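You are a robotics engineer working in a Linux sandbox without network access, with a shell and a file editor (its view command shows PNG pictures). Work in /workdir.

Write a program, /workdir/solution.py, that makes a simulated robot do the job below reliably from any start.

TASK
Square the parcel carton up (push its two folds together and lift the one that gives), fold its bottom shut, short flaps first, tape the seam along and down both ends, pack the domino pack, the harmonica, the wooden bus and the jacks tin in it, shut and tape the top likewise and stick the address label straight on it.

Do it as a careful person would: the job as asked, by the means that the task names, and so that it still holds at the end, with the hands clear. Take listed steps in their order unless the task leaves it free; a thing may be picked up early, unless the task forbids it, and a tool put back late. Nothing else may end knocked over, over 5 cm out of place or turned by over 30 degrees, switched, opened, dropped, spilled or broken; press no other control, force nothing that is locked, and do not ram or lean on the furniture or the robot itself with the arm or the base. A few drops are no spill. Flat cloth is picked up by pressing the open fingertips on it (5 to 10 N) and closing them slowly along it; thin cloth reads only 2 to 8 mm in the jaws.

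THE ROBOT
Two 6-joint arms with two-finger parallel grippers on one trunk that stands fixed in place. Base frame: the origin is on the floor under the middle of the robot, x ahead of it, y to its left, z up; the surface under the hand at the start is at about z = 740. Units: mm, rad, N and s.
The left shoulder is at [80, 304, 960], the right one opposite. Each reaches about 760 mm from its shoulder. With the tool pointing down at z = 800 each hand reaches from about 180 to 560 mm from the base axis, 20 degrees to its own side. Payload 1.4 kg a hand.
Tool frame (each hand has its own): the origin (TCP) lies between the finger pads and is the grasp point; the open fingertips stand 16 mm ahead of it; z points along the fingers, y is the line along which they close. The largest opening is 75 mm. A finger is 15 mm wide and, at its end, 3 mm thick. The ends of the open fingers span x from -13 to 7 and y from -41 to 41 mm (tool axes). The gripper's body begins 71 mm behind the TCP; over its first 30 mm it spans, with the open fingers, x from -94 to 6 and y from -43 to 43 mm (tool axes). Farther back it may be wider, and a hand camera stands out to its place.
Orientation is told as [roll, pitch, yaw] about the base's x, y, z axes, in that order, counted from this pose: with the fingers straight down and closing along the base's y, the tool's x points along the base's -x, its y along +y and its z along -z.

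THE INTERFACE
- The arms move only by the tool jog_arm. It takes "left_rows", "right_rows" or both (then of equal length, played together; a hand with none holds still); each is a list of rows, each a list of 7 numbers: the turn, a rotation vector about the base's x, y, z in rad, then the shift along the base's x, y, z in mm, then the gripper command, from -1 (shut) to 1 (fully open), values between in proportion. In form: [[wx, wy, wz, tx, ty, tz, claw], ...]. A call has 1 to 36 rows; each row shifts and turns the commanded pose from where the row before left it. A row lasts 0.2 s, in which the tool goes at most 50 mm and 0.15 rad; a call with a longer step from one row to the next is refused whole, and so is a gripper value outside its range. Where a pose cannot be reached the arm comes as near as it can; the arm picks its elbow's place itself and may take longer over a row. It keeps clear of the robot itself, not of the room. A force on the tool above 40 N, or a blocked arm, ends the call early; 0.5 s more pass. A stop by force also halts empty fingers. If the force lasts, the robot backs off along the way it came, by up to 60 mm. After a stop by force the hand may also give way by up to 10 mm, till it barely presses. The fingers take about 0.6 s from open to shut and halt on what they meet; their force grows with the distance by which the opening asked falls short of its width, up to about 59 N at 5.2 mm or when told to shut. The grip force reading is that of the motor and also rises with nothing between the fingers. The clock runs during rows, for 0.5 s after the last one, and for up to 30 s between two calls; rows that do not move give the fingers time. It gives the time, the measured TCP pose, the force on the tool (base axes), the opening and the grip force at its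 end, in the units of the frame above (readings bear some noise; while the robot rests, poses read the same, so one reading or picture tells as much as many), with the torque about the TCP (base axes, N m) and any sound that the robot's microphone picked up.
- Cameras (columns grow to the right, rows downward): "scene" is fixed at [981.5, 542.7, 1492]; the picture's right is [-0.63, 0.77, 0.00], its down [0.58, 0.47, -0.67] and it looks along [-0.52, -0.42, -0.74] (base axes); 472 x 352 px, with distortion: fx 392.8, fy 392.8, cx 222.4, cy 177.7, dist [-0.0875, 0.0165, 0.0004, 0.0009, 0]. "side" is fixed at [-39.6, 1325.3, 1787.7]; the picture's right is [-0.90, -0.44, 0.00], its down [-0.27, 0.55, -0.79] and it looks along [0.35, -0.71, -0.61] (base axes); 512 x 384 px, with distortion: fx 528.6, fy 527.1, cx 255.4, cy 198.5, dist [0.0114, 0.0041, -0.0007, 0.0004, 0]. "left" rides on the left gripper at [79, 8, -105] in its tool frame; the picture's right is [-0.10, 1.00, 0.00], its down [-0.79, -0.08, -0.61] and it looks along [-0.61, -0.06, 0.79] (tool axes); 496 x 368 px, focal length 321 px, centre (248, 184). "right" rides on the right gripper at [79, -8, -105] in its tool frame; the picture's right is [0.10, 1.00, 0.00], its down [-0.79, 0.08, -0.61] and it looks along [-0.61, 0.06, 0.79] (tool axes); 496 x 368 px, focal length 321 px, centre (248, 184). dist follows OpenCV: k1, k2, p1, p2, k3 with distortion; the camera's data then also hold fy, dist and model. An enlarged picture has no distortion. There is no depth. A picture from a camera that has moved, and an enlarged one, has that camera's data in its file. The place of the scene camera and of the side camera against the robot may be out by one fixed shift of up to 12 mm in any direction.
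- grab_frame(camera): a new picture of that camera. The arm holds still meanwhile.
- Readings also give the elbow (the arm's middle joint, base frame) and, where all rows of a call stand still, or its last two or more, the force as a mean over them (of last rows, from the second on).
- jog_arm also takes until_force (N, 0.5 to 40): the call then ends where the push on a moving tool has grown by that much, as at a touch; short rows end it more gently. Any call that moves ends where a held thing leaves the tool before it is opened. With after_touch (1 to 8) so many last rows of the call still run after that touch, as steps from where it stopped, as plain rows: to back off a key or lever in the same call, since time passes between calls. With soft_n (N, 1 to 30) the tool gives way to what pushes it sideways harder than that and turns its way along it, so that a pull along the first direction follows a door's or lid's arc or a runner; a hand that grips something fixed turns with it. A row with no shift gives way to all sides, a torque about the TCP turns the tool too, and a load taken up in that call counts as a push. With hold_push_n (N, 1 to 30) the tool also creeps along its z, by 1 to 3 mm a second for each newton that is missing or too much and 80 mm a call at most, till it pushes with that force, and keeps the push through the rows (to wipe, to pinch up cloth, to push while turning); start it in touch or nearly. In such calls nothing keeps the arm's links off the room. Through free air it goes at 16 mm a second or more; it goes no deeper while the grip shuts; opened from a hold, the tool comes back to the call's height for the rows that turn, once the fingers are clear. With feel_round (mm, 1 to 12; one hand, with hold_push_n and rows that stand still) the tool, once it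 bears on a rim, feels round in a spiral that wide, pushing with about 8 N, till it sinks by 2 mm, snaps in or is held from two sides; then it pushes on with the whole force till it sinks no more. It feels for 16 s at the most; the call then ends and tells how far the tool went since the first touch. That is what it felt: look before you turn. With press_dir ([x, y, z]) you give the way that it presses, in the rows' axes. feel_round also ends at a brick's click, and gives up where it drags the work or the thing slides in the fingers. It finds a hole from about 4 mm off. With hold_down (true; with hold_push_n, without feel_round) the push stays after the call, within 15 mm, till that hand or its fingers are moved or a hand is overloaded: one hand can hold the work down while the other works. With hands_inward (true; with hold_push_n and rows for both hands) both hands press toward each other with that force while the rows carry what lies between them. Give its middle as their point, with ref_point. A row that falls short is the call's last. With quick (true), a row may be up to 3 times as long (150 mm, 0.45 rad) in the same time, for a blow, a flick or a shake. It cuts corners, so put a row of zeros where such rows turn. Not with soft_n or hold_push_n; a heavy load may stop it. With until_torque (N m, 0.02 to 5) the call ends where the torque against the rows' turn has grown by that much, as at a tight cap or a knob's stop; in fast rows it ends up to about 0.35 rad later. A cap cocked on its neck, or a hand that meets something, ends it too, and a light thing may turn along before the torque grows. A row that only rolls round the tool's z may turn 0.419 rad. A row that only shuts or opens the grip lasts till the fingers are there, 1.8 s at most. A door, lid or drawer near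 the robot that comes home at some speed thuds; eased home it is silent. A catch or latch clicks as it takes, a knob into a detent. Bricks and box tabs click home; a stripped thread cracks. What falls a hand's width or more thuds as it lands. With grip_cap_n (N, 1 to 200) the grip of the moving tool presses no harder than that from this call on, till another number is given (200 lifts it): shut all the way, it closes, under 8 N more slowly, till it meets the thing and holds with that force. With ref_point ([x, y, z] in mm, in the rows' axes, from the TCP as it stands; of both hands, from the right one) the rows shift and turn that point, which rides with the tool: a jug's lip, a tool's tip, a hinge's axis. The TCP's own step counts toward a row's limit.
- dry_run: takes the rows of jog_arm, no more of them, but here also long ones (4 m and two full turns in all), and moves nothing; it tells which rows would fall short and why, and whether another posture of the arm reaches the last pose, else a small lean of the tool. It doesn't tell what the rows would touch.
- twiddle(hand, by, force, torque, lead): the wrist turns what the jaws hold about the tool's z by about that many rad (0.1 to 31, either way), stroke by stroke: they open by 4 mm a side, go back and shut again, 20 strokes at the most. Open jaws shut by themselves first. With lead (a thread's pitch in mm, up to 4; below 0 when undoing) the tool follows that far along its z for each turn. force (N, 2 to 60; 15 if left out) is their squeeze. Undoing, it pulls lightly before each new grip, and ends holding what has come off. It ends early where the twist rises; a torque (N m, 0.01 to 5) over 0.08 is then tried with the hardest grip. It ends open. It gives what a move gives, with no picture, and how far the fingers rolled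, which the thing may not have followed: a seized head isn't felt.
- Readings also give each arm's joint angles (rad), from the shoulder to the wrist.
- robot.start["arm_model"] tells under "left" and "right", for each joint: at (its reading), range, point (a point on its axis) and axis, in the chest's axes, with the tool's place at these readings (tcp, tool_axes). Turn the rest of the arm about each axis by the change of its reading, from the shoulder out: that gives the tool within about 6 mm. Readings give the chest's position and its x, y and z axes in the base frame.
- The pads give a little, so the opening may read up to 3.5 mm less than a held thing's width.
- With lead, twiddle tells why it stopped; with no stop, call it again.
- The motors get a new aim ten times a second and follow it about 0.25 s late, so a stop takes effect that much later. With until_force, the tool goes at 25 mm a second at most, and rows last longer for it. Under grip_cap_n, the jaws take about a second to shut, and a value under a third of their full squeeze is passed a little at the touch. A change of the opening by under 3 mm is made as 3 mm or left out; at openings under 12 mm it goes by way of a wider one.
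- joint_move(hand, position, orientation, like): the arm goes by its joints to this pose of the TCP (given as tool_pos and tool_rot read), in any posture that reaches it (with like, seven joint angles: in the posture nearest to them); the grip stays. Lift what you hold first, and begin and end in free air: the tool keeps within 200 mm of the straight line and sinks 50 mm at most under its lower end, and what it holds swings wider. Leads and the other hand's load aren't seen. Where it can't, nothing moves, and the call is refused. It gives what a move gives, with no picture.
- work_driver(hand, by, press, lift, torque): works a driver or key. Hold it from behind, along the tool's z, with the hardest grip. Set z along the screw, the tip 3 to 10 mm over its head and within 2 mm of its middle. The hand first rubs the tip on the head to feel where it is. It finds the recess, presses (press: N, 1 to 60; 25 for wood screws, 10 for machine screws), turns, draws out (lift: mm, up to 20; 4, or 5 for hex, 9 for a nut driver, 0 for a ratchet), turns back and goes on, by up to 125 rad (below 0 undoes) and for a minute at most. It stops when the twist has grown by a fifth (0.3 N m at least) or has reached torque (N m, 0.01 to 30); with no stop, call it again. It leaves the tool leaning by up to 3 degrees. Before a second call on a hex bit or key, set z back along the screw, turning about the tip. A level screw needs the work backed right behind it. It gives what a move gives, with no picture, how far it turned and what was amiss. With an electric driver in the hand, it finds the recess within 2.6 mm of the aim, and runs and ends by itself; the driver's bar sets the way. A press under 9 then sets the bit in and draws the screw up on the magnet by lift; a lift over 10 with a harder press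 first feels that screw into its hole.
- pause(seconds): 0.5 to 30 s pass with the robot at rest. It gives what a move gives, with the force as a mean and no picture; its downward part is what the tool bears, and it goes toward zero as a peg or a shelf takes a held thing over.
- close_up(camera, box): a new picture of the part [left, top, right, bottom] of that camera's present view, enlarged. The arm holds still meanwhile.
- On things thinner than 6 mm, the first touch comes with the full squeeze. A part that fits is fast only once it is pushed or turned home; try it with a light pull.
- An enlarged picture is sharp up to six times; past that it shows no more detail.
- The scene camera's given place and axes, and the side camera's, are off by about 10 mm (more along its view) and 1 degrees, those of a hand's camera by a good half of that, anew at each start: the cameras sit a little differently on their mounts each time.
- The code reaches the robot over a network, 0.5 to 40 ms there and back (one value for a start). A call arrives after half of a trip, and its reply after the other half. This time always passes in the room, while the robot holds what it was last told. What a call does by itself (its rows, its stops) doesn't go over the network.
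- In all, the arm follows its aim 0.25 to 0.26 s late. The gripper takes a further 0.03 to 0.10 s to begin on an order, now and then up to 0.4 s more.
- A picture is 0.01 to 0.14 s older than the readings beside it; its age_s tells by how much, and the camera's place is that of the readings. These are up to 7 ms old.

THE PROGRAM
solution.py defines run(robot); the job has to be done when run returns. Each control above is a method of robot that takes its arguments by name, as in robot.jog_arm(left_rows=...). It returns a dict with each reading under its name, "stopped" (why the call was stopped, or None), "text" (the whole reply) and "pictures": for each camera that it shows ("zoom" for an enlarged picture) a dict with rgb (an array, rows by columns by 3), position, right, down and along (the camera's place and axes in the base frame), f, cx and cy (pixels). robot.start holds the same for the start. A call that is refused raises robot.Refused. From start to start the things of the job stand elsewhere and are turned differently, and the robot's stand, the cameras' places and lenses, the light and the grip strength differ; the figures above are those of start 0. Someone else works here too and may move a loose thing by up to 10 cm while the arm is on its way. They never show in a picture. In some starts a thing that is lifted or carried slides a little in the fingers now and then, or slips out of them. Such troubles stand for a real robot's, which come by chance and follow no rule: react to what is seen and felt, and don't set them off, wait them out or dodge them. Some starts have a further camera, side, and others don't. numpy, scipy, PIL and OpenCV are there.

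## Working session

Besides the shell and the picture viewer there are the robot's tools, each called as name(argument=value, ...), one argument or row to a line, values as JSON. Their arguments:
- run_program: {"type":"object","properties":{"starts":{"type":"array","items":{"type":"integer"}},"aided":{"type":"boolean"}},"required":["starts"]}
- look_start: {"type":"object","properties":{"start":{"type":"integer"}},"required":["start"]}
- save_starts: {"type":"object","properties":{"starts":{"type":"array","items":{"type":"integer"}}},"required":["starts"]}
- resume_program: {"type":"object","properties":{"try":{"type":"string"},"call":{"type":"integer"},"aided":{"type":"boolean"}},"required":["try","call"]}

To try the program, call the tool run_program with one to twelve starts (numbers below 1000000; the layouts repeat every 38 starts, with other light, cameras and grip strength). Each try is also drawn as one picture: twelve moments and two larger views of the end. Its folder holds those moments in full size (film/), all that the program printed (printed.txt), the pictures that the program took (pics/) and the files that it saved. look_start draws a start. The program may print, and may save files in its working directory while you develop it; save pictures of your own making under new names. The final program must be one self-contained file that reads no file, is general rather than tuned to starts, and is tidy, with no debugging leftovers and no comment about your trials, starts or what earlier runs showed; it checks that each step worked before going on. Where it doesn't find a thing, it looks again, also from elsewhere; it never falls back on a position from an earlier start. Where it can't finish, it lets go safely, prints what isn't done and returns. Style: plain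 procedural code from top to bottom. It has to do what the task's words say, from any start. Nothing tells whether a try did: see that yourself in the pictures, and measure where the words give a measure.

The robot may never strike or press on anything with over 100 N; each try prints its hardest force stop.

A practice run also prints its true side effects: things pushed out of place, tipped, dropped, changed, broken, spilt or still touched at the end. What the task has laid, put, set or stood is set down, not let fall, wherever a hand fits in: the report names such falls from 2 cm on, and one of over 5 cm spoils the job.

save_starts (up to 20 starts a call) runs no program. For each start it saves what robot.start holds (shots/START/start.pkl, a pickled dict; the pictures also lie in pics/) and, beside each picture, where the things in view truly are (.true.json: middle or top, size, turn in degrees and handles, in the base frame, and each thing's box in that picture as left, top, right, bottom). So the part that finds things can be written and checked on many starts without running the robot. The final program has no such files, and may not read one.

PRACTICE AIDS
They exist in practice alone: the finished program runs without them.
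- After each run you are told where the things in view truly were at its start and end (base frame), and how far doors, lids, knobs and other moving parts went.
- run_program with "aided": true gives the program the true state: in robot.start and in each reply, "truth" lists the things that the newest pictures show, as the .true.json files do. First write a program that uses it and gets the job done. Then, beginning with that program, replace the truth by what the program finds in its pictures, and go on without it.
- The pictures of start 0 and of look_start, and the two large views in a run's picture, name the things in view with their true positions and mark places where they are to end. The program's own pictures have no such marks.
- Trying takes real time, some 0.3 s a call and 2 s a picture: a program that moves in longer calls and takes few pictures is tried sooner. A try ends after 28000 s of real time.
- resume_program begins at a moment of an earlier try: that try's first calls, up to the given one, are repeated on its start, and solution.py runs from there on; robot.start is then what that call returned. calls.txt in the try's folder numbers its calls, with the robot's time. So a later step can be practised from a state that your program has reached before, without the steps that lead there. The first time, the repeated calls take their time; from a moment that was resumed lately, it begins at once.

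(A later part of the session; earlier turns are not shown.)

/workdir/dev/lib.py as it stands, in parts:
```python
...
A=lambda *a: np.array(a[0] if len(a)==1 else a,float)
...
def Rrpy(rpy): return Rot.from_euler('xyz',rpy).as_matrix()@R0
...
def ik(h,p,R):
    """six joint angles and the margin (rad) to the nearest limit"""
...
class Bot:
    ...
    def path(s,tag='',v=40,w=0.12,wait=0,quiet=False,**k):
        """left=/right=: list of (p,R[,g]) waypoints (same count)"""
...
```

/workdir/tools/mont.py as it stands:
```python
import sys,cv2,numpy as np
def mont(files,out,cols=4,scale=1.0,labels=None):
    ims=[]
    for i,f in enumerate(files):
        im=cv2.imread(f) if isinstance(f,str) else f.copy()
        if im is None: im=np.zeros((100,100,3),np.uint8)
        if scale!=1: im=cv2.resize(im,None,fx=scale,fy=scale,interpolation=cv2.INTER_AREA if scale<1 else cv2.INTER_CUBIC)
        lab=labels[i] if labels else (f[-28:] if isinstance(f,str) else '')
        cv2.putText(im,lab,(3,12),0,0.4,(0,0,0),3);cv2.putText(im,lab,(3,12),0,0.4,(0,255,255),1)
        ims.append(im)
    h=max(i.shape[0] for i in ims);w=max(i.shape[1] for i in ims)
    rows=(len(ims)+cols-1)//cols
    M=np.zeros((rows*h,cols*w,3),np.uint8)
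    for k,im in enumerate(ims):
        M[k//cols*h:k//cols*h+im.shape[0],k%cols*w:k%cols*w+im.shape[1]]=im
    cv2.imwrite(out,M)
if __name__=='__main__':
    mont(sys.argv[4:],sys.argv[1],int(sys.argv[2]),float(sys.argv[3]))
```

```bash
cd /workdir; ls; cat dev/lib.py
```

```text
dev
pics
runs
shots
solution.py
start0
tools
v
import numpy as np, json, pickle, cv2
from scipy.spatial.transform import Rotation as Rot
np.set_printoptions(precision=1,suppress=True,linewidth=170)
A=lambda *a: np.array(a[0] if len(a)==1 else a,float)
R0=np.diag([-1.,1,-1])
X,Y,Z=np.eye(3)
def unit(v): v=np.asarray(v,float); return v/np.linalg.norm(v)
def rv(w): return Rot.from_rotvec(w).as_matrix()
def logr(R): return Rot.from_matrix(R).as_rotvec()
def Rrpy(rpy): return Rot.from_euler('xyz',rpy).as_matrix()@R0
def rpy_of(R): return Rot.from_matrix(R@R0.T).as_euler('xyz')
def frame(z,x=None,y=None):
    z=unit(z)
    if x is not None:
        x=unit(A(x)-z*(z@A(x))); y=np.cross(z,x)
    else:
        y=unit(A(y)-z*(z@A(y))); x=np.cross(y,z)
    return np.c_[x,y,z]
BASE={'left':A(60,300,960),'right':A(60,-300,960)}
LO=A(-2.583,-1.536,0.035,-1.536,0.035,-2.059);HI=A(3.019,2.059,3.054,1.536,3.107,2.059)
L2=np.hypot(245,60);B2=np.arctan2(60,245)
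def ik(h,p,R):
    """six joint angles and the margin (rad) to the nearest limit"""
    sg=-1 if h=='left' else 1
    w=A(p)-44*R[:,0]-166.3*R[:,2]-BASE[h]
    a=np.arctan2(w[1],w[0]); e=A(np.cos(a),np.sin(a),0); n=A(-e[1],e[0],0)
    z=R[:,2]; ph=np.arctan2(z@e,z[2])
    if ph<-1.0: ph+=2*np.pi
    b=np.arcsin(np.clip(z@n,-1,1))
    r=w@e-20-74*np.sin(ph); hh=w[2]-74*np.cos(ph); D=np.hypot(r,hh)
    c=(D*D-264**2-L2**2)/(2*264*L2)
    el=np.arccos(np.clip(c,-1,1))
    q2=np.arctan2(r,hh)-np.arctan2(L2*np.sin(el),264+L2*np.cos(el))
    q3=el+B2; q4=ph-q2-q3
    Rn=rv(Z*a)@rv(Y*(ph-np.pi))@rv(X*b)@R0
    M=Rn.T@R; roll=np.arctan2(M[1,0],M[0,0])
    q=A(sg*a,q2,q3,q4,np.pi/2-sg*b,sg*roll)
    m=min((q-LO).min(),(HI-q).min(),el-0.25 if c<1 else -0.25-(c-1))
    return q,m
def fk(h,q):
    sg=-1 if h=='left' else 1
    a=sg*q[0]; ph=q[1]+q[2]+q[3]; b=(np.pi/2-q[4])*sg
    e=A(np.cos(a),np.sin(a),0)
    d=lambda t: e*np.sin(t)+Z*np.cos(t)
    sh=BASE[h]+20*e; el=sh+264*d(q[1]); wr=el+L2*d(q[1]+q[2]-B2); w5=wr+74*d(ph)
    R=rv(Z*a)@rv(Y*(ph-np.pi))@rv(X*b)@R0@rv(Z*sg*q[5])
    return w5+44*R[:,0]+166.3*R[:,2],R,(sh,el,wr,w5)
def cam_in_tool(h):
    s=1 if h=='left' else -1
    return A(79,8*s,-105),np.c_[unit([-0.10*s,1,0]),unit([-0.79,-0.08*s,-0.61]),unit([-0.61,-0.06*s,0.79])]
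class Bot:
    def __init__(s,robot):
        s.r=robot;s.s=robot.start;s.cmd={};s.g={};s.truth={};s.n=0;s.log=[]
        s.upd(robot.start)
        for h in BASE: s.sync(h); s.g[h]=float(np.clip(s.s[h+'_grip_width']/37.5-1,-1,1))
    def upd(s,r):
        if 'left_tool_pos' in r: s.s=r
        for t in r.get('truth') or []: s.truth[t['name']]=t
        s.last=r
        s.log.append({k:v for k,v in r.items() if k not in('pictures','text','arm_model')})
        return r
    def pose(s,h): return A(s.s[h+'_tool_pos']),Rrpy(s.s[h+'_tool_rot'])
    def q(s,h): return A(s.s[h+'_joint angles'])[[0,1,3,4,5,6]]
    def sync(s,h): s.cmd[h]=s.pose(h)
    def show(s,tag='',hs=('left','right')):
        r=s.s
        print(f"[{s.n}] t={r['time_s']} {tag}",'STOP' if r['stopped'] else '',end='')
        for h in hs:
            p,R=s.pose(h)
            print('   ',h[0],p,'err',p-s.cmd[h][0],np.degrees(logr(R@s.cmd[h][1].T)),'F',A(r[h+'_force']),'w',r[h+'_grip_width'],r[h+'_gripper_force'])
        for l in r['text'].split('\n'):
            if not l.startswith(('left_','right_','chest','time_s','left joints','right joints')): print('    !',l[:130]) if 'as much as was asked' not in l else 0
    def call(s,name,**k):
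        s.n+=1
        return s.upd(getattr(s.r,name)(**k))
    def path(s,tag='',v=40,w=0.12,wait=0,quiet=False,**k):
        """left=/right=: list of (p,R[,g]) waypoints (same count)"""
        W={h:k.pop(h) for h in list(BASE) if h in k}
        rows={h:[] for h in W};cur={h:s.cmd[h] for h in W};poses={h:[] for h in W}
        for i in range(len(next(iter(W.values())))):
            d={};n=1
            for h in W:
                wp=W[h][i];p=cur[h][0] if wp[0] is None else A(wp[0]);R=cur[h][1] if wp[1] is None else wp[1]
                if len(wp)>2: s.g[h]=wp[2]
                d[h]=(logr(R@cur[h][1].T),p-cur[h][0])
                n=max(n,int(np.ceil(max(np.linalg.norm(d[h][0])/w,np.linalg.norm(d[h][1])/v)-1e-6)))
                m=ik(h,p,R)
                if m[1]<0: print('   UNREACH',h,p,m[0].round(2).tolist(),round(m[1],2))
            for h in W:
                for j in range(1,n+1):
                    rows[h].append([float(x) for x in np.r_[d[h][0]/n,d[h][1]/n,s.g[h]]])
                    poses[h].append((cur[h][0]+d[h][1]*j/n,rv(d[h][0]*j/n)@cur[h][1]))
                cur[h]=poses[h][-1]
        for h in W:
            rows[h]+=[[0]*6+[float(s.g[h])]]*wait;poses[h]+=[cur[h]]*wait
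        N=len(rows[h])
        for i in range(0,N,36):
            r=s.call('jog_arm',**{h+'_rows':rows[h][i:i+36] for h in W},**k)
            for h in W: s.cmd[h]=poses[h][min(i+35,N-1)]
            s.log[-1]['cmd']=dict(s.cmd);s.log[-1]['g']=dict(s.g)
            if quiet and not r['stopped'] and 'out of reach' in r['text']: s.show(tag+' SHORT',list(W))
            if r['stopped']:
                if not quiet or 'until_force' not in k: s.show(tag,list(W))
                for h in W: s.sync(h)
                s.log[-1]['cmd']=dict(s.cmd)
                return r
        if not quiet: s.show(tag,list(W))
        return r
    def go(s,h,p=None,R=None,g=None,**k):
        return s.path(**{h:[(p,R) if g is None else (p,R,g)]},**k)
    def by(s,h,d,**k): return s.go(h,s.cmd[h][0]+A(d),**k)
    def grip(s,h,g,**k): return s.go(h,g=g,wait=k.pop('wait',3),**k)
    def jm(s,h,p,R,tag=''):
        q,m=ik(h,p,R)
        r=s.call('joint_move',hand=h,position=[float(x) for x in p],orientation=[float(x) for x in rpy_of(R)],like=[float(x) for x in np.insert(q,2,0)])
        s.cmd[h]=(A(p),R);s.log[-1]['cmd']=dict(s.cmd);s.log[-1]['g']=dict(s.g);s.show(tag+' jm',[h]);return r
    def pic(s,c,name=None):
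        p=s.call('grab_frame',camera=c)['pictures'][c]
        if name: s.save(p,name)
        return p
    def save(s,p,name):
        cv2.imwrite(name+'.png',p['rgb'][:,:,::-1]);pickle.dump((p,dict(s.truth),s.log[-1],{k:v for k,v in s.s.items() if k!='pictures'}),open(name+'.pkl','wb'))
    def caminfo(s,c):
        if c in BASE:
            p,R=s.pose(c);t,C=cam_in_tool(c);C=R@C
            return dict(position=p+R@t,right=C[:,0],down=C[:,1],along=C[:,2],f=321.4,cx=248,cy=184,size=(496,368))
        return s.fixed[c]
    def zoom(s,c,P,rad,name=None):
        k=s.caminfo(c);d=A(P)-k['position'];zz=d@k['along']
        u=k['cx']+k['f']*(d@k['right'])/zz;v=k['cy']+k['f']*(d@k['down'])/zz
        W,H=k['size'] if 'size' in k else k['rgb'].shape[1::-1]
        hh=min(k['f']*rad/zz,H/2);ww=hh*W/H
        u=np.clip(u,ww,W-ww);v=np.clip(v,hh,H-hh)
        p=s.call('close_up',camera=c,box=[int(u-ww),int(v-hh),int(u+ww),int(v+hh)])['pictures']['zoom']
        if name: s.save(p,name)
        return p
def look_pose(h,target,dist,az,el,uv=(248,110),roll=0):
    """tool pose that has the target at pixel uv, seen from direction (az,el) in degrees"""
    az,el=np.radians([az,el]);d=A(np.cos(az)*np.cos(el),np.sin(az)*np.cos(el),-np.sin(el))
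    t,C=cam_in_tool(h);ray=unit(C@A((uv[0]-248)/321.4,(uv[1]-184)/321.4,1))
    F1=frame(ray,y=Y);F2=frame(d,y=A(-np.sin(az),np.cos(az),0))
    R=rv(d*roll)@F2@F1.T
    return A(target)-d*dist-R@t,R
def start(robot,s0=None):
    b=Bot(robot)
    src=robot.start if s0 is None else pickle.load(open(f'/workdir/shots/{s0}/start.pkl','rb'))
    b.fixed={c:src['pictures'][c] for c in('scene','side') if c in src['pictures']}
    return b
def tr(b,cams=('scene',),tag=''):
    if cams: b.truth={}
    for c in cams: b.pic(c)
    o=[]
    for n,t in b.truth.items():
        if 'carton' in n:
            n=n.replace('parcel carton','').strip()
            if 'now' in t: o.append(''.join(w[0] for w in n.replace('back','K').split())+f"={t['now']:.0f}")
            elif 'centre' in t: o.append(f"C{t['centre']} yaw{t['yaw']} tilt{t['tilt']}")
    print('  TRUTH',tag,'; '.join(sorted(o)))
def touch(b,h,d,f=5,**k):
    r=b.by(h,d,v=5,until_force=f,**k);return b.pose(h)[0]

def correct(b,des,k=1.0,**kw):
    """move the command so that the measured pose nears the desired one; des={hand:(p,R)}"""
    W={}
    for h,(p,R) in des.items():
        pm,Rm=b.pose(h);pc,Rc=b.cmd[h]
        W[h]=[(pc+k*(A(p)-pm),rv(k*logr(R@Rm.T))@Rc)]
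    return b.path(**W,**kw)
def hand_cloud(h,w=0):
    P=[]
    for z,x0,t in((16,-5,3),(8,-12,4),(0,-19,6),(-10,-28,8),(-22,-39,13),(-35,-52,19),(-48,-72,25),(-57,-94,25),(-68,-94,25)):
        for x in np.linspace(x0,6,2+int((6-x0)/14)):
            for s in(-1,1):
                P+=[(x,s*w/2,z),(x,s*(w/2+t),z)]
    nf=len(P)
    for z in(-70,-90):
        for x in np.linspace(-94,6,6):
            for y in np.linspace(-45,45,5): P.append((x,y,z))
    for z in(-110,-135,-160,-190):
        for a in np.arange(0,6.28,.785): P.append((-44+29*np.cos(a),29*np.sin(a),z))
    P+=[(-85,y,-113) for y in(-15,15)]
    s=1 if h=='left' else -1
    P+=[(x,6*s,-127) for x in(0,20,40,60)]
    P+=[(88+dx,8*s+dy,-122+dz) for dx,dz in((-16,0),(16,0),(0,-16),(0,16)) for dy in(-14,14)]
    return A(P)
def arm_cloud(h,p,R):
    q,m=ik(h,p,R);_,_,(sh,el,wr,w5)=fk(h,q)
    d=unit(w5-wr);e=unit((w5-BASE[h])*[1,1,0]);n=np.cross(Z,e);o=np.cross(d,n)
    S=[(w5+o*t,30) for t in(0,25,50)]+[(wr,38),((wr+w5)/2+o*30,32)]+[(el+(wr-el)*t,36) for t in np.linspace(0,.9,6)]+[(sh+(el-sh)*t,40) for t in np.linspace(.3,1,4)]
    return A([c for c,r in S]),A([r for c,r in S])
def boxdist(P,c,R,half):
    if len(half)==2:
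        d=(P-c)@R;d=np.c_[np.hypot(d[:,0],d[:,1])-half[0],np.abs(d[:,2])-half[1]]
        return np.linalg.norm(np.maximum(d,0),axis=1)+np.minimum(d.max(1),0)
    d=np.abs((P-c)@R)-half
    return np.linalg.norm(np.maximum(d,0),axis=1)+np.minimum(d.max(1),0)
def obstacles(T):
    O={}
    for n,t in T.items():
        if 'centre' in t and 'size' in t and 'carton' not in n and 'gun' not in n:
            O[n]=(A(t['centre']),rv(Z*np.radians(t['yaw'])),A(t['size'])/2+[0,0,.5])
    if 'red tape gun' in T:
        t=T['red tape gun'];R=rv(Z*np.radians(t['yaw']));c=A(t['centre'])
        O['roll']=(c+R@A(30,12,0),R,A(50,29));O['handle']=(c+R@A(-93,-18,0),R,A(61,13,17));O['roller']=(c+R@A(120,-40,0),R,A(34,24,27))
    return O
def clear(h,p,R,O,w=0):
    P=p+hand_cloud(h,w)@R.T;C,r=arm_cloud(h,p,R)
    return {n:round(float(min(boxdist(P,*o).min(),(boxdist(C,*o)-r).min()))) for n,o in O.items()}
def alltruth(s):
    import glob
    T={}
    for f in glob.glob(f'/workdir/shots/{s}/pics/*.true.json'):
        for t in json.load(open(f))['things']: T[t['name']]=t
    if 'red tape gun' not in T: T['red tape gun']=dict(centre=list(A(T['packing board']['centre'])+[-15,-301,34]),yaw=2,size=[307,125,58])
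    return T
TIP=A(0,0,16)

def jac(h,q):
    p,R,_=fk(h,q);J=np.zeros((6,6))
    for i in range(6):
        d=np.zeros(6);d[i]=1e-5;p2,R2,_=fk(h,q+d);J[:3,i]=(p2-p)/1e-2;J[3:,i]=logr(R2@R.T)/1e-5
    return J
def dump(b): pickle.dump(b.log,open('log.pkl','wb'))
KP=A(250,220,220,11,12,9.5)
def push_pose(h,p,R,F,at=TIP):
    """command pose that makes the tool at (p,R) exert force F at the tool point at"""
    q=ik(h,p,R)[0];F=A(F);w=np.r_[F,np.cross(R@at/1000,F)]
    return fk(h,q+jac(h,q).T@w/KP)[:2]
def tip(b,h): p,R=b.pose(h);return p+R@TIP
def at_tip(t,R): return A(t)-R@TIP,R
def ang(b):
    T={t['name']:t for t in b.s['truth']}
    for k in('left wall','right wall'):
        if 'parcel carton '+k in T: return T['parcel carton '+k]['now']
    if 'parcel carton back wall' in T: return 180-T['parcel carton back wall']['now']
def resume(robot,run,call,s0):
    b=start(robot,s0);L=pickle.load(open(f'/workdir/runs/{run}/log.pkl','rb'))
    off=int(open(f'/workdir/runs/{run}/off.txt').read()) if __import__('os').path.exists(f'/workdir/runs/{run}/off.txt') else 0
    for e in L[:call-off+1][::-1]:
        if 'cmd' in e: b.cmd=dict(e['cmd']);b.g=dict(e.get('g',b.g));break
    open('off.txt','w').write(str(call));b.n=call;b.log[0]['cmd']=dict(b.cmd);b.log[0]['g']=dict(b.g)
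    return b

def fl(b,*n):
    T={t['name']:t for t in b.s['truth']}
    return [T.get('parcel carton '+k,{}).get('now') for k in n]
_HC={}
def hand_cloud(h,w=0):
    if (h,w) in _HC: return _HC[h,w]
    P=[];zz=[-68,-57,-48,-35,-22,-10,0,8,16];x0=[-94,-94,-72,-52,-39,-28,-19,-12,-5];tt=[25,25,25,19,13,8,6,4,3]
    for z in np.arange(16,-69,-4.):
        a=np.interp(z,zz,x0);t=np.interp(z,zz,tt)
        for x in np.linspace(a,6,2+int((6-a)/6)):
            for s in(-1,1): P+=[(x,s*w/2,z),(x,s*(w/2+t),z)]
    for z in(-70,-80,-90):
        for x in np.linspace(-94,6,14):
            for y in np.linspace(-45,45,12):
                if z==-70 or abs(y)==45 or x in(-94,6): P.append((x,y,z))
    for z in np.arange(-95,-195,-8):
        for a in np.arange(0,6.28,.4): P.append((-44+29*np.cos(a),29*np.sin(a),z))
    P+=[(-85,y,-113) for y in(-15,0,15)]
    s=1 if h=='left' else -1
    P+=[(x,6*s+dy,-127+dz) for x in range(-10,75,6) for dy,dz in((0,6),(6,0),(-6,0))]
    P+=[(88+dx*16*np.cos(.65)+dz*16*np.sin(.65),8*s+dy,-122+dx*16*np.sin(.65)-dz*16*np.cos(.65)) for dx in(-1,0,1) for dz in(-1,0,1) for dy in(-14,0,14)]
    _HC[h,w]=A(P);return _HC[h,w]
def carton(c,R,up=(0,0,0,0),down=(0,0,0,0)):
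    """panels of the square carton; R columns: long way, across, tube axis (up end); flap angles (deg): u+,u-,v+,v-"""
    O={};c=A(c)
    for i,(n,hw,d,L) in enumerate(((X,110,41,150),(-X,110,41,150),(Y,75,45.5,220),(-Y,75,45.5,220))):
        t=np.cross(Z,n);nm=('u+','u-','v+','v-')[i]
        O['w'+nm]=(c+R@(n*(hw+1.75)),R@np.c_[n,t,Z],A(1.75,L/2,d))
        for s,ang_,tag in((1,up,'U'),(-1,down,'D')):
            a=np.radians(ang_[i]);e=s*Z*np.cos(a)-n*np.sin(a);o=n*np.cos(a)+s*Z*np.sin(a)
            O[tag+nm]=(c+R@(n*hw+s*Z*d+e*38+o*1.75),R@np.c_[o,t,e],A(1.75,L/2-3,38))
    return O
BODY={'body':(A(0,0,900),np.eye(3),A(150,400,20))}
def worst(h,p,R,O,w=0,n=3):
    c=clear(h,p,R,O,w);return sorted(c.items(),key=lambda k:k[1])[:n]
def arms_gap(pl,Rl,pr,Rr,wl=0,wr=0):
    from scipy.spatial import cKDTree
    a=pl+hand_cloud('left',wl)@Rl.T;c=pr+hand_cloud('right',wr)@Rr.T
    Ca,ra=arm_cloud('left',pl,Rl);Cc,rc=arm_cloud('right',pr,Rr)
    ta,tc=cKDTree(a),cKDTree(c)
    return round(min(ta.query(c)[0].min(),(ta.query(Cc)[0]-rc).min(),(tc.query(Ca)[0]-ra).min(),(np.linalg.norm(Ca[:,None]-Cc,axis=2)-ra[:,None]-rc).min()))
def project(k,P):
    d=A(P)-k['position'];z=d@A(k['along']);x=d@A(k['right'])/z;y=d@A(k['down'])/z
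    if k.get('dist') is not None:
        k1,k2,p1,p2,k3=k['dist'];r=x*x+y*y;g=1+k1*r+k2*r*r+k3*r**3
        x,y=x*g+2*p1*x*y+p2*(r+2*x*x),y*g+p1*(r+2*y*y)+2*p2*x*y
    return np.stack([k['cx']+k['f']*x,k['cy']+k.get('fy',k['f'])*y],-1)
def ortho(k,o,ex,ey,w,h,s=2,grid=20):
    """picture resampled on the plane o+a*ex+b*ey (a to the right, b up), centred on o"""
    a,b_=np.meshgrid(np.arange(-w/2,w/2,1/s),np.arange(h/2,-h/2,-1/s))
    uv=project(k,A(o)+a[...,None]*A(ex)+b_[...,None]*A(ey)).astype('f4')
    im=cv2.remap(k['rgb'][:,:,::-1].copy(),uv[...,0],uv[...,1],cv2.INTER_CUBIC)
    if grid:
        for g in np.arange(-400,401,grid):
            for g2 in np.arange(-400,401,grid):
                cv2.circle(im,(int((g+w/2)*s),int((h/2-g2)*s)),3 if g==0==g2 else 1,(255,255,0) if g%100 or g2%100 else (255,0,255),-1)
    return im
ROLLER=A(142,-51,0);RR_=11.5
def gun_R(t,psi):
    h=t*np.sin(psi)+Z*np.cos(psi);zg=np.cross(Z,t);return np.c_[-h,np.cross(zg,-h),zg]
def gun_tool(P,Rg,beta,gx=-55):
    """tool pose that has the roller centre at P"""
    return A(P)+Rg@(A(gx,-21,0)-ROLLER),Rg@Rrpy([0,-beta,0])
def gun_boxes(P,Rg):
    c=A(P)-Rg@ROLLER
    return {'roll':(c+Rg@A(34,9,0),Rg,A(54,29)),'handle':(c+Rg@A(-92,-21,0),Rg,A(62,12,17)),'roller':(A(P),Rg,A(13,29)),'nose':(c+Rg@A(110,-35,0),Rg,A(40,25,29))}
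def gunT(b,cam='scene'):
    if cam: b.pic(cam)
    T=b.truth['red tape gun'];print('  GUN',T['centre'],T['yaw'],T['tilt'],T['handles']);return A(T['centre']),rv(Z*np.radians(T['yaw']))
def grasp_R(Rg,beta,flip): return Rg@Rrpy([0,-beta,0])@rv(Z*np.pi*flip)
def turn_path(R1,R2,h,p,n=6):
    """orientations from R1 to R2 by way of the joints"""
    q1,q2=ik(h,p,R1)[0],ik(h,p,R2)[0]
    return [(p,fk(h,q1+(q2-q1)*i/n)[1]) for i in range(1,n+1)]
# ---- carton model: c centre, R columns u (to left wall), v (front->back), w=u x v (points to the TOP end), th shear
def cpoints(c,R,th):
    u,v,w=R.T;e=-u*np.cos(th)+v*np.sin(th)
    W={'front':(c-76.75*e,45.5),'back':(c+76.75*e,45.5),'left':(c+111.75*u,41),'right':(c-111.75*u,41)}
    P={}
    for n,(p,d) in W.items():
        P[n+' wall']=p;P[n+' top flap']=p+d*w;P[n+' bottom flap']=p-d*w
    return P
def cfit(b,cams=('scene','side'),guess=None,quiet=False):
    from scipy.optimize import least_squares
    T={}
    for cam in cams:
        if cam in b.fixed or cam in BASE:
            b.pic(cam);T.update({t['name']:t for t in b.last['truth']})
    if not cams: T={t['name']:t for t in b.s['truth']}
    obs={};now={}
    for n,t in T.items():
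        if n=='parcel carton': obs['front wall']=A(t['centre'])
        elif n.startswith('parcel carton ') and 'now' in t:
            n=n[14:];obs[n]=A(t['pivot'] if 'flap' in n else t['centre']);now[n]=t['now']
    th=None
    for k in('left wall','right wall','back wall'):
        if k in now: th=np.radians(now[k] if k!='back wall' else 180-now[k])
    M=cpoints(np.zeros(3),np.eye(3),th if th else np.pi/2);ks=list(obs)
    a=A([M[k] for k in ks]);o=A([obs[k] for k in ks])
    R=Rot.align_vectors(o-o.mean(0),a-a.mean(0))[0].as_matrix();c=o.mean(0)-R@a.mean(0)
    err=np.abs(a@R.T+c-o).max()
    if not quiet: print('  CARTON',c,'u',(R[:,0]*100).round(),'w',(R[:,2]*100).round(),'th',None if th is None else round(np.degrees(th),1),'e%.0f'%err,' '.join(''.join(w[0] for w in k.replace('back','K').split())[:2]+'=%.0f'%v for k,v in sorted(now.items()) if 'flap' in k))
    b.now=now
    return c,R,th
_at=alltruth
def alltruth(s):
    import glob
    T={}
    for f in glob.glob(f'/workdir/shots/{s}/pics/*.true.json'):
        for t in json.load(open(f))['things']: T[t['name']]=t
    if 'packing board' not in T:
        if 'label feeder' in T: c=A(T['label feeder']['centre'])-[101,310,0]
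        elif 'red tape gun' in T: c=A(T['red tape gun']['centre'])+[15,301,0]
        else: c=A(T['parcel carton']['centre'])-[0,75,0]
        T['packing board']=dict(centre=[c[0],c[1],744],size=[920,360,9],yaw=-90)
    c=A(T['packing board']['centre'])
    if 'red tape gun' not in T: T['red tape gun']=dict(centre=list(c+[-15,-301,34]),yaw=2,size=[307,125,58])
    return T
```

```bash
cd /workdir; cat dev/st1.py; cat solution.py; ls runs | tail -20; cat tools/film.py; cat /tmp/f.py
```

```text
from lib import *
FT=A(0,-37.5,16)
def square(b,top=124):
    c=A(b.truth['parcel carton']['centre']);x=c[0];yA=c[1]+110;yB=c[1]-110;yC=yB-150;xe=x-45.5-76
    RL=rv(Y*-0.65)@rv(Z*-np.pi/2)@R0
    RR=rv(X*0.7)@Rrpy([0,-0.45,0])
    af=lambda t,R:(A(t)-R@FT,R)
    ft=lambda:b.pose('right')[0]+b.pose('right')[1]@FT
    tl=A(xe-12,yA-120,749);t2=A(xe+35,yC-8,749)
    b.path(left=[at_tip(tl+130*Z,RL)+(-1,),at_tip(tl+20*Z,RL)],right=[af(t2+150*Z,RR)+(1,),af(t2+20*Z,RR)],quiet=True)
    pl=touch(b,'left',[0,0,-40],quiet=True);pr=touch(b,'right',[0,0,-40],quiet=True)
    b.path(left=[(pl+[0,0,6],RL),(pl+[20,0,6],RL)],v=8,quiet=True)
    b.by('left',[0,0,-5],v=3,quiet=True);pl=b.pose('left')[0]
    b.go('left',*push_pose('left',pl,RL,[3,0,-15]),quiet=True)
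    b.go('right',pr+[0,22,1.5],RR,v=5,quiet=True)
    t0=ft();r0=147;W=[]
    for th in list(range(10,top,10))+[top]:
        a=np.radians(th);r=r0-min(th,40)*.3-5*np.clip((th-70)/20,0,1)
        F=A(0,np.cos(a),-np.sin(a))*1.5*(th<85)+A(0,np.sin(a),np.cos(a))*1
        R=rv(X*(.7+0.3*min(1,th/20)))@Rrpy([0,-0.45+0.6*np.clip((th-80)/20,0,1),0])
        W.append(push_pose('right',*af(t0+[0,r0-r*np.cos(a),r*np.sin(a)],R),F,FT))
    b.path(right=W,v=12,quiet=True);b.call('pause',seconds=8);print('max',ang(b))
    b.path(right=W[-2:5:-1],v=12,quiet=True)
    b.by('right',[0,-50,10],v=15,quiet=True)
    t=tip(b,'left')
    b.path(left=[at_tip(t+[-5,0,15],RL),at_tip(t+[-45,0,50],RL),at_tip(t+[-45,0,220],RL)],quiet=True)
def flipR(h,p,lean=.8,roll=.8):
    s=1 if h=='left' else -1
    return rv(Y*p)@rv(X*-s*lean)@rv(Z*s*roll)@R0
S={'left':1,'right':-1}
EDGE=A(6,0,16)
def both(c,az,p,d,F=0,lean=.93,dv=0*Z):
    """both hands' poses, flat sides on walls d from c; az turns the pair about z"""
    W={};Q=rv(Z*az)
    for h,s in S.items():
        R=Q@flipR(h,p,lean,np.pi/2);u=Q@Y
        W[h]=push_pose(h,c+s*(u*d-dv)-R@EDGE,R,-s*u*F,EDGE)
    return W
def seq(b,L,g=None,**k): return b.path(**{h:[w[h]+(() if g is None else (g,)) for w in L] for h in S},**k)
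def edge(b,h): p,R=b.pose(h);return p+R@EDGE
import sys;sys.path.insert(0,'/workdir/dev')
from st1 import *
def run(robot):
    b=resume(robot,'032_start30',14,30)
    c,R,th=cfit(b);u=R[:,0];az=np.arctan2(u[1],u[0])-np.pi/2
    p0=-1.1;c[2]=832;c[0]-=8
    seq(b,[both(c+[0,0,130],az,p0,175),both(c+[0,0,10],az,p0,150),both(c,az,p0,130)],g=.5,quiet=True);cfit(b)
    seq(b,[both(c,az,p0,116)],v=3,wait=1,quiet=True);cfit(b)
    seq(b,[both(c,az,p0,112,7)],v=3,wait=2);print(edge(b,'left'),edge(b,'right'));cfit(b)
    c2=A(410,10,905)
    seq(b,[both(c+[0,0,60],az,p0,112,7)],v=15);cfit(b)
    for f in(.33,.67,1):
        seq(b,[both(c2,0,p0+f*np.pi/2,112,7)],v=15,w=.06,quiet=True);cfit(b)
    seq(b,[both(c2-[0,0,27],0,p0+np.pi/2,112,7)],v=8);cfit(b)
    seq(b,[both(c2-[0,0,27],0,p0+np.pi/2,150)],v=8,quiet=True);cfit(b)
    dump(b)
021_start30
022_start30
023_start30
024_start29
025_start29
026_start29
027_start29
028_start29
029_start30
030_start30
031_start30
032_start30
033_start30
034_start30
035_start30
036_start30
037_start30
038_start30
039_start30
040_start30
import sys,glob,cv2;sys.path.insert(0,'/workdir/tools')
from mont import mont
R=sorted(glob.glob('/workdir/runs/*'),key=lambda s:int(s.split('/')[-1].split('_')[0]))[-1]
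if len(sys.argv)>4: R=glob.glob('/workdir/runs/'+sys.argv[4]+'_*')[0]
fs=sorted(glob.glob(R+'/film/*.png'))
if len(sys.argv)>1 and sys.argv[1]!='all': fs=[fs[int(i)] for i in sys.argv[1].split(',')]
cols=int(sys.argv[2]) if len(sys.argv)>2 else 3
ims=[cv2.imread(f) for f in fs];sc=float(sys.argv[3]) if len(sys.argv)>3 else 1000/cols/ims[0].shape[1]
mont(ims,'/workdir/v/a.png',cols,sc,[f.split('/')[-1] for f in fs])
import sys;sys.path.insert(0,'/workdir/dev')
from st1 import *
def lying(c,R,th):
    u,v,w=R.T;e=-u*np.cos(th)+v*np.sin(th);n=np.cross(e,w)
    return {'f':(c-76.75*e,np.c_[u,v,w],A(110,1.75,121.5)),'k':(c+76.75*e,np.c_[u,v,w],A(110,1.75,121.5)),'l':(c+111.75*u,np.c_[e,n,w],A(75,1.75,117)),'r':(c-111.75*u,np.c_[e,n,w],A(75,1.75,117))}
if __name__=='__main__':
  th=np.radians(71);R=np.c_[Y,Z,X];c=A(465,81,823)
  O=lying(c,R,th);O.update(obstacles(alltruth(30)));O.update(BODY)
  for h,s in(('left',1),('right',-1)):
    for lean in(.7,.9,1.1):
      for roll in(0,.4,.8,1.2):
        Rh=flipR(h,-1.25,lean,roll);p,_=at_tip(c+s*Y*(114+14),Rh);R2=flipR(h,.32,lean,roll)
        print(h,lean,roll,round(ik(h,p,Rh)[1],2),round(ik(h,*at_tip(A(455,30+s*114,900),R2))[1],2),worst(h,p,Rh,O))
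```

View /workdir/start0/pics/000_scene.png

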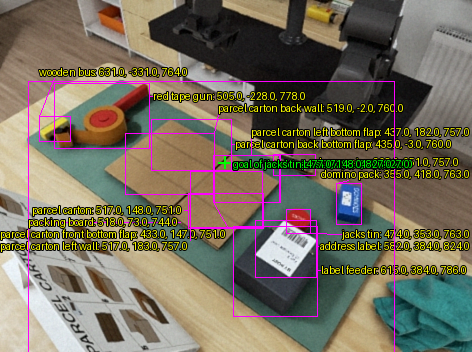

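```bash
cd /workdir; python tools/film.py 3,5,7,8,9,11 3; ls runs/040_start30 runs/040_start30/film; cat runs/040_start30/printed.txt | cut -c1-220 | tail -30
```

```text
runs/040_start30:
calls.txt
film
film.png
log.pkl
off.txt
pics
printed.txt
solution.py

runs/040_start30/film:
00_34s.png
01_34s.png
02_41s.png
03_45s.png
04_50s.png
05_50s.png
06_51s.png
07_54s.png
08_56s.png
09_60s.png
10_62s.png
11_62s.png
  CARTON [463.6  89.1 825.8] u [  5. 100.   0.] w [100.  -5.   0.] th 77.1 e1 Kb=-0 Kt=0 fb=-0 lb=0 rb=2 rt=-0
[17] t=40.6  STOP    l [461.8 261.7 889.3] err [ 2.7 26.1 55.1] [-2.8 -7.4 -3.4] F [-0.3 -0.8  3.5] w 55.9 0.0
    r [442.8 -80.2 859.4] err [ -0.9 -23.3  25.2] [-0.5  0.4 -0.1] F [ 0.1  0.2 -0.9] w 55.9 0.0
    ! stops so far: 1, the hardest at 46 N
    ! stopped in row 30 (left hand): the force on the tool passed its limit at 46 N (the readings are from after the stop); the commande
  CARTON [463.7  89.1 825.7] u [  5. 100.   0.] w [100.  -5.   0.] th 77.1 e1 Kb=-0 lb=0 lt=0 rb=2 rt=-0
[20] t=44.9  STOP    l [468.3 245.8 875.7] err [ 9.9 24.2 41.5] [  1.9 -15.   -2.4] F [-1.3  0.8  2.7] w 54.8 0.2
    r [443.5 -55.6 841.2] err [ -0.9 -12.7   7. ] [-0.3  0.5  0.4] F [ 0.   0.  -0.7] w 55.9 0.1
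    ! stops so far: 2, the hardest at 47 N
    ! stopped in row 18 (left hand): the force on the tool passed its limit at 47 N (the readings are from after the stop); the commande
  CARTON [463.8  89.1 825.7] u [  6. 100.   0.] w [100.  -6.   0.] th 77.1 e1 Kb=-0 lb=0 lt=0 rb=2 rt=-0
[23] t=50.1  STOP    l [475.6 227.5 867. ] err [24.8 16.8 30.1] [  6.8 -22.1   0.3] F [0.7 1.4 6.4] w 55.9 0.2
    r [438.  -32.2 839.6] err [ 0.4 -0.5  0.1] [-0.3 -0.1 -0.4] F [ 0.2 -1.  -0.1] w 55.9 0.0
    ! stops so far: 3, the hardest at 47 N
    ! stopped in row 21 (left hand): the arm was blocked (hand on something outside); the commanded pose is now the measured one
[479.2 211.  864.5] [442.5 -15.8 837.7]
  CARTON [464.3 101.6 826.8] u [  7. 100.   0.] w [100.  -7.  -0.] th 81.2 e1 Kb=-0 Kt=0 lb=0 lt=0 rb=1 rt=-0
[26] t=51.4      l [458.7 216.6 886.5] err [  7.7   5.9 -10.5] [ 2.4 -0.4  2. ] F [-0.7  8.8  3.2] w 55.9 0.1
    r [444.7 -35.4 900.2] err [ 7.3 -3.7  0.9] [ 0.1 -0.1 -2.2] F [ 0.4 -5.9 -1.2] w 56.2 0.3
    ! stops so far: 3, the hardest at 47 N
  CARTON [453.7  90.6 865.5] u [ -1.  98. -19.] w [ 98.  -2. -17.] th 75.2 e1 Kb=-0 Kt=0 lb=0 lt=0 rb=1 rt=-0
  CARTON [467.2  40.6 850.6] u [-22.  95. -24.] w [97. 23.  0.] th 59.2 e2 Kb=-0 Kt=0 fb=0 lb=2 lt=0 rb=2
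  CARTON [466.5  38.7 845.3] u [-21.  96. -19.] w [98. 21.  0.] th 60.9 e1 Kb=-0 Kt=0 fb=0 lb=2 lt=0 rb=2
  CARTON [470.4  35.1 845.7] u [-23.  95. -21.] w [97. 24.  0.] th 55.6 e2 Kb=-0 Kt=0 fb=0 lb=2 lt=0 rb=3
[38] t=59.8      l [409.  129.  886.6] err [-4.5 -3.5 -1.4] [-1.1  4.6  1.8] F [-0.8  0.5  2. ] w 56.2 0.0
    r [ 411.5 -114.3  887.9] err [-1.9 -1.8 -0.2] [-1.   0.2 -0. ] F [-0.5 -1.2  0.2] w 56.2 0.5
    ! stops so far: 3, the hardest at 47 N
  CARTON [472.   31.5 836.8] u [-22.  96. -17.] w [97. 22.  1.] th 50.8 e2 Kb=-0 fb=0 lb=2 lt=0 rb=4
  CARTON [471.7  34.5 820.5] u [-22.  98.   0.] w [98. 22.  0.] th 64.4 e1 Kb=-0 fb=0 lb=1 lt=0 rb=1
```

View /workdir/v/a.png

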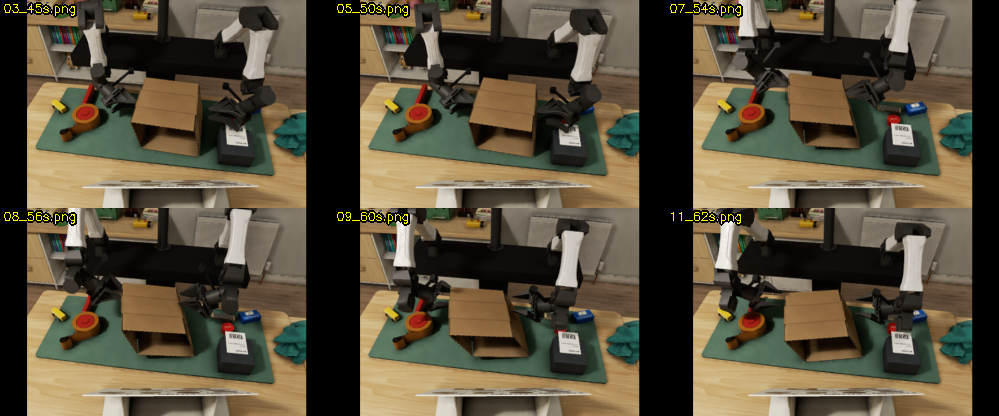

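View /workdir/shots/30/pics/000_side.png

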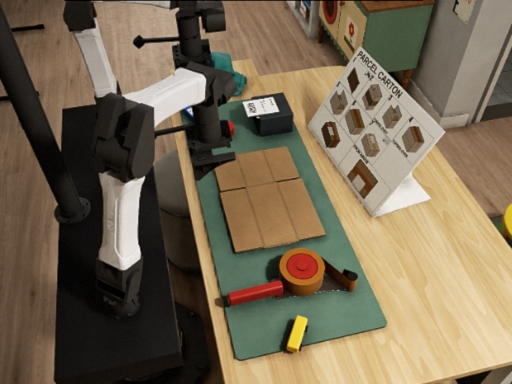

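```bash
cd /workdir; ls shots/30/pics; cat > /tmp/g.py <<'E'
import sys;sys.path.insert(0,'/workdir/dev')
from st1 import *
for h,s in(('left',1),('right',-1)):
 for cy in(-100,0,100):
  print(h,'cy',cy)
  for x,z in((315,840),(360,840),(440,840),(315,880),(360,880),(440,880),(380,967),(420,967),(460,967),(500,967),(420,1010)):
    ok=[p for p in np.arange(-1.7,.9,.05) if ik(h,A(x,cy+s*112,z),Rrpy([0,p,0]))[1]>.03]
    print('  ',x,z,np.round([min(ok),max(ok)],2).tolist() if ok else None,end=';')
  print()
 break
E
python /tmp/g.py
```

```text
000_left.json
000_left.png
000_left.true.json
000_right.json
000_right.png
000_right.true.json
000_scene.json
000_scene.png
000_scene.true.json
000_side.json
000_side.png
000_side.true.json
left cy -100
   315 840 [-1.5, 0.45];   360 840 [-1.5, 0.3];   440 840 [-1.5, 0.0];   315 880 [-1.55, 0.35];   360 880 [-1.55, 0.2];   440 880 [-1.55, -0.05];   380 967 [-1.65, -0.1];   420 967 [-1.65, -0.2];   460 967 [-1.7, -0.35];   500 967 [-1.7, -0.5];   420 1010 [-1.7, -0.35];
left cy 0
   315 840 [-1.4, 0.6];   360 840 [-1.35, 0.45];   440 840 [-1.4, 0.2];   315 880 [-1.45, 0.5];   360 880 [-1.45, 0.35];   440 880 [-1.5, 0.1];   380 967 [-1.6, 0.05];   420 967 [-1.65, -0.05];   460 967 [-1.65, -0.15];   500 967 [-1.7, -0.25];   420 1010 [-1.7, -0.2];
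left cy 100
   315 840 [-1.0, 0.65];   360 840 [-1.2, 0.5];   440 840 [-1.35, 0.3];   315 880 [-1.1, 0.55];   360 880 [-1.25, 0.45];   440 880 [-1.4, 0.2];   380 967 [-1.6, 0.1];   420 967 [-1.65, 0.05];   460 967 [-1.65, -0.05];   500 967 [-1.65, -0.15];   420 1010 [-1.7, -0.1];
```

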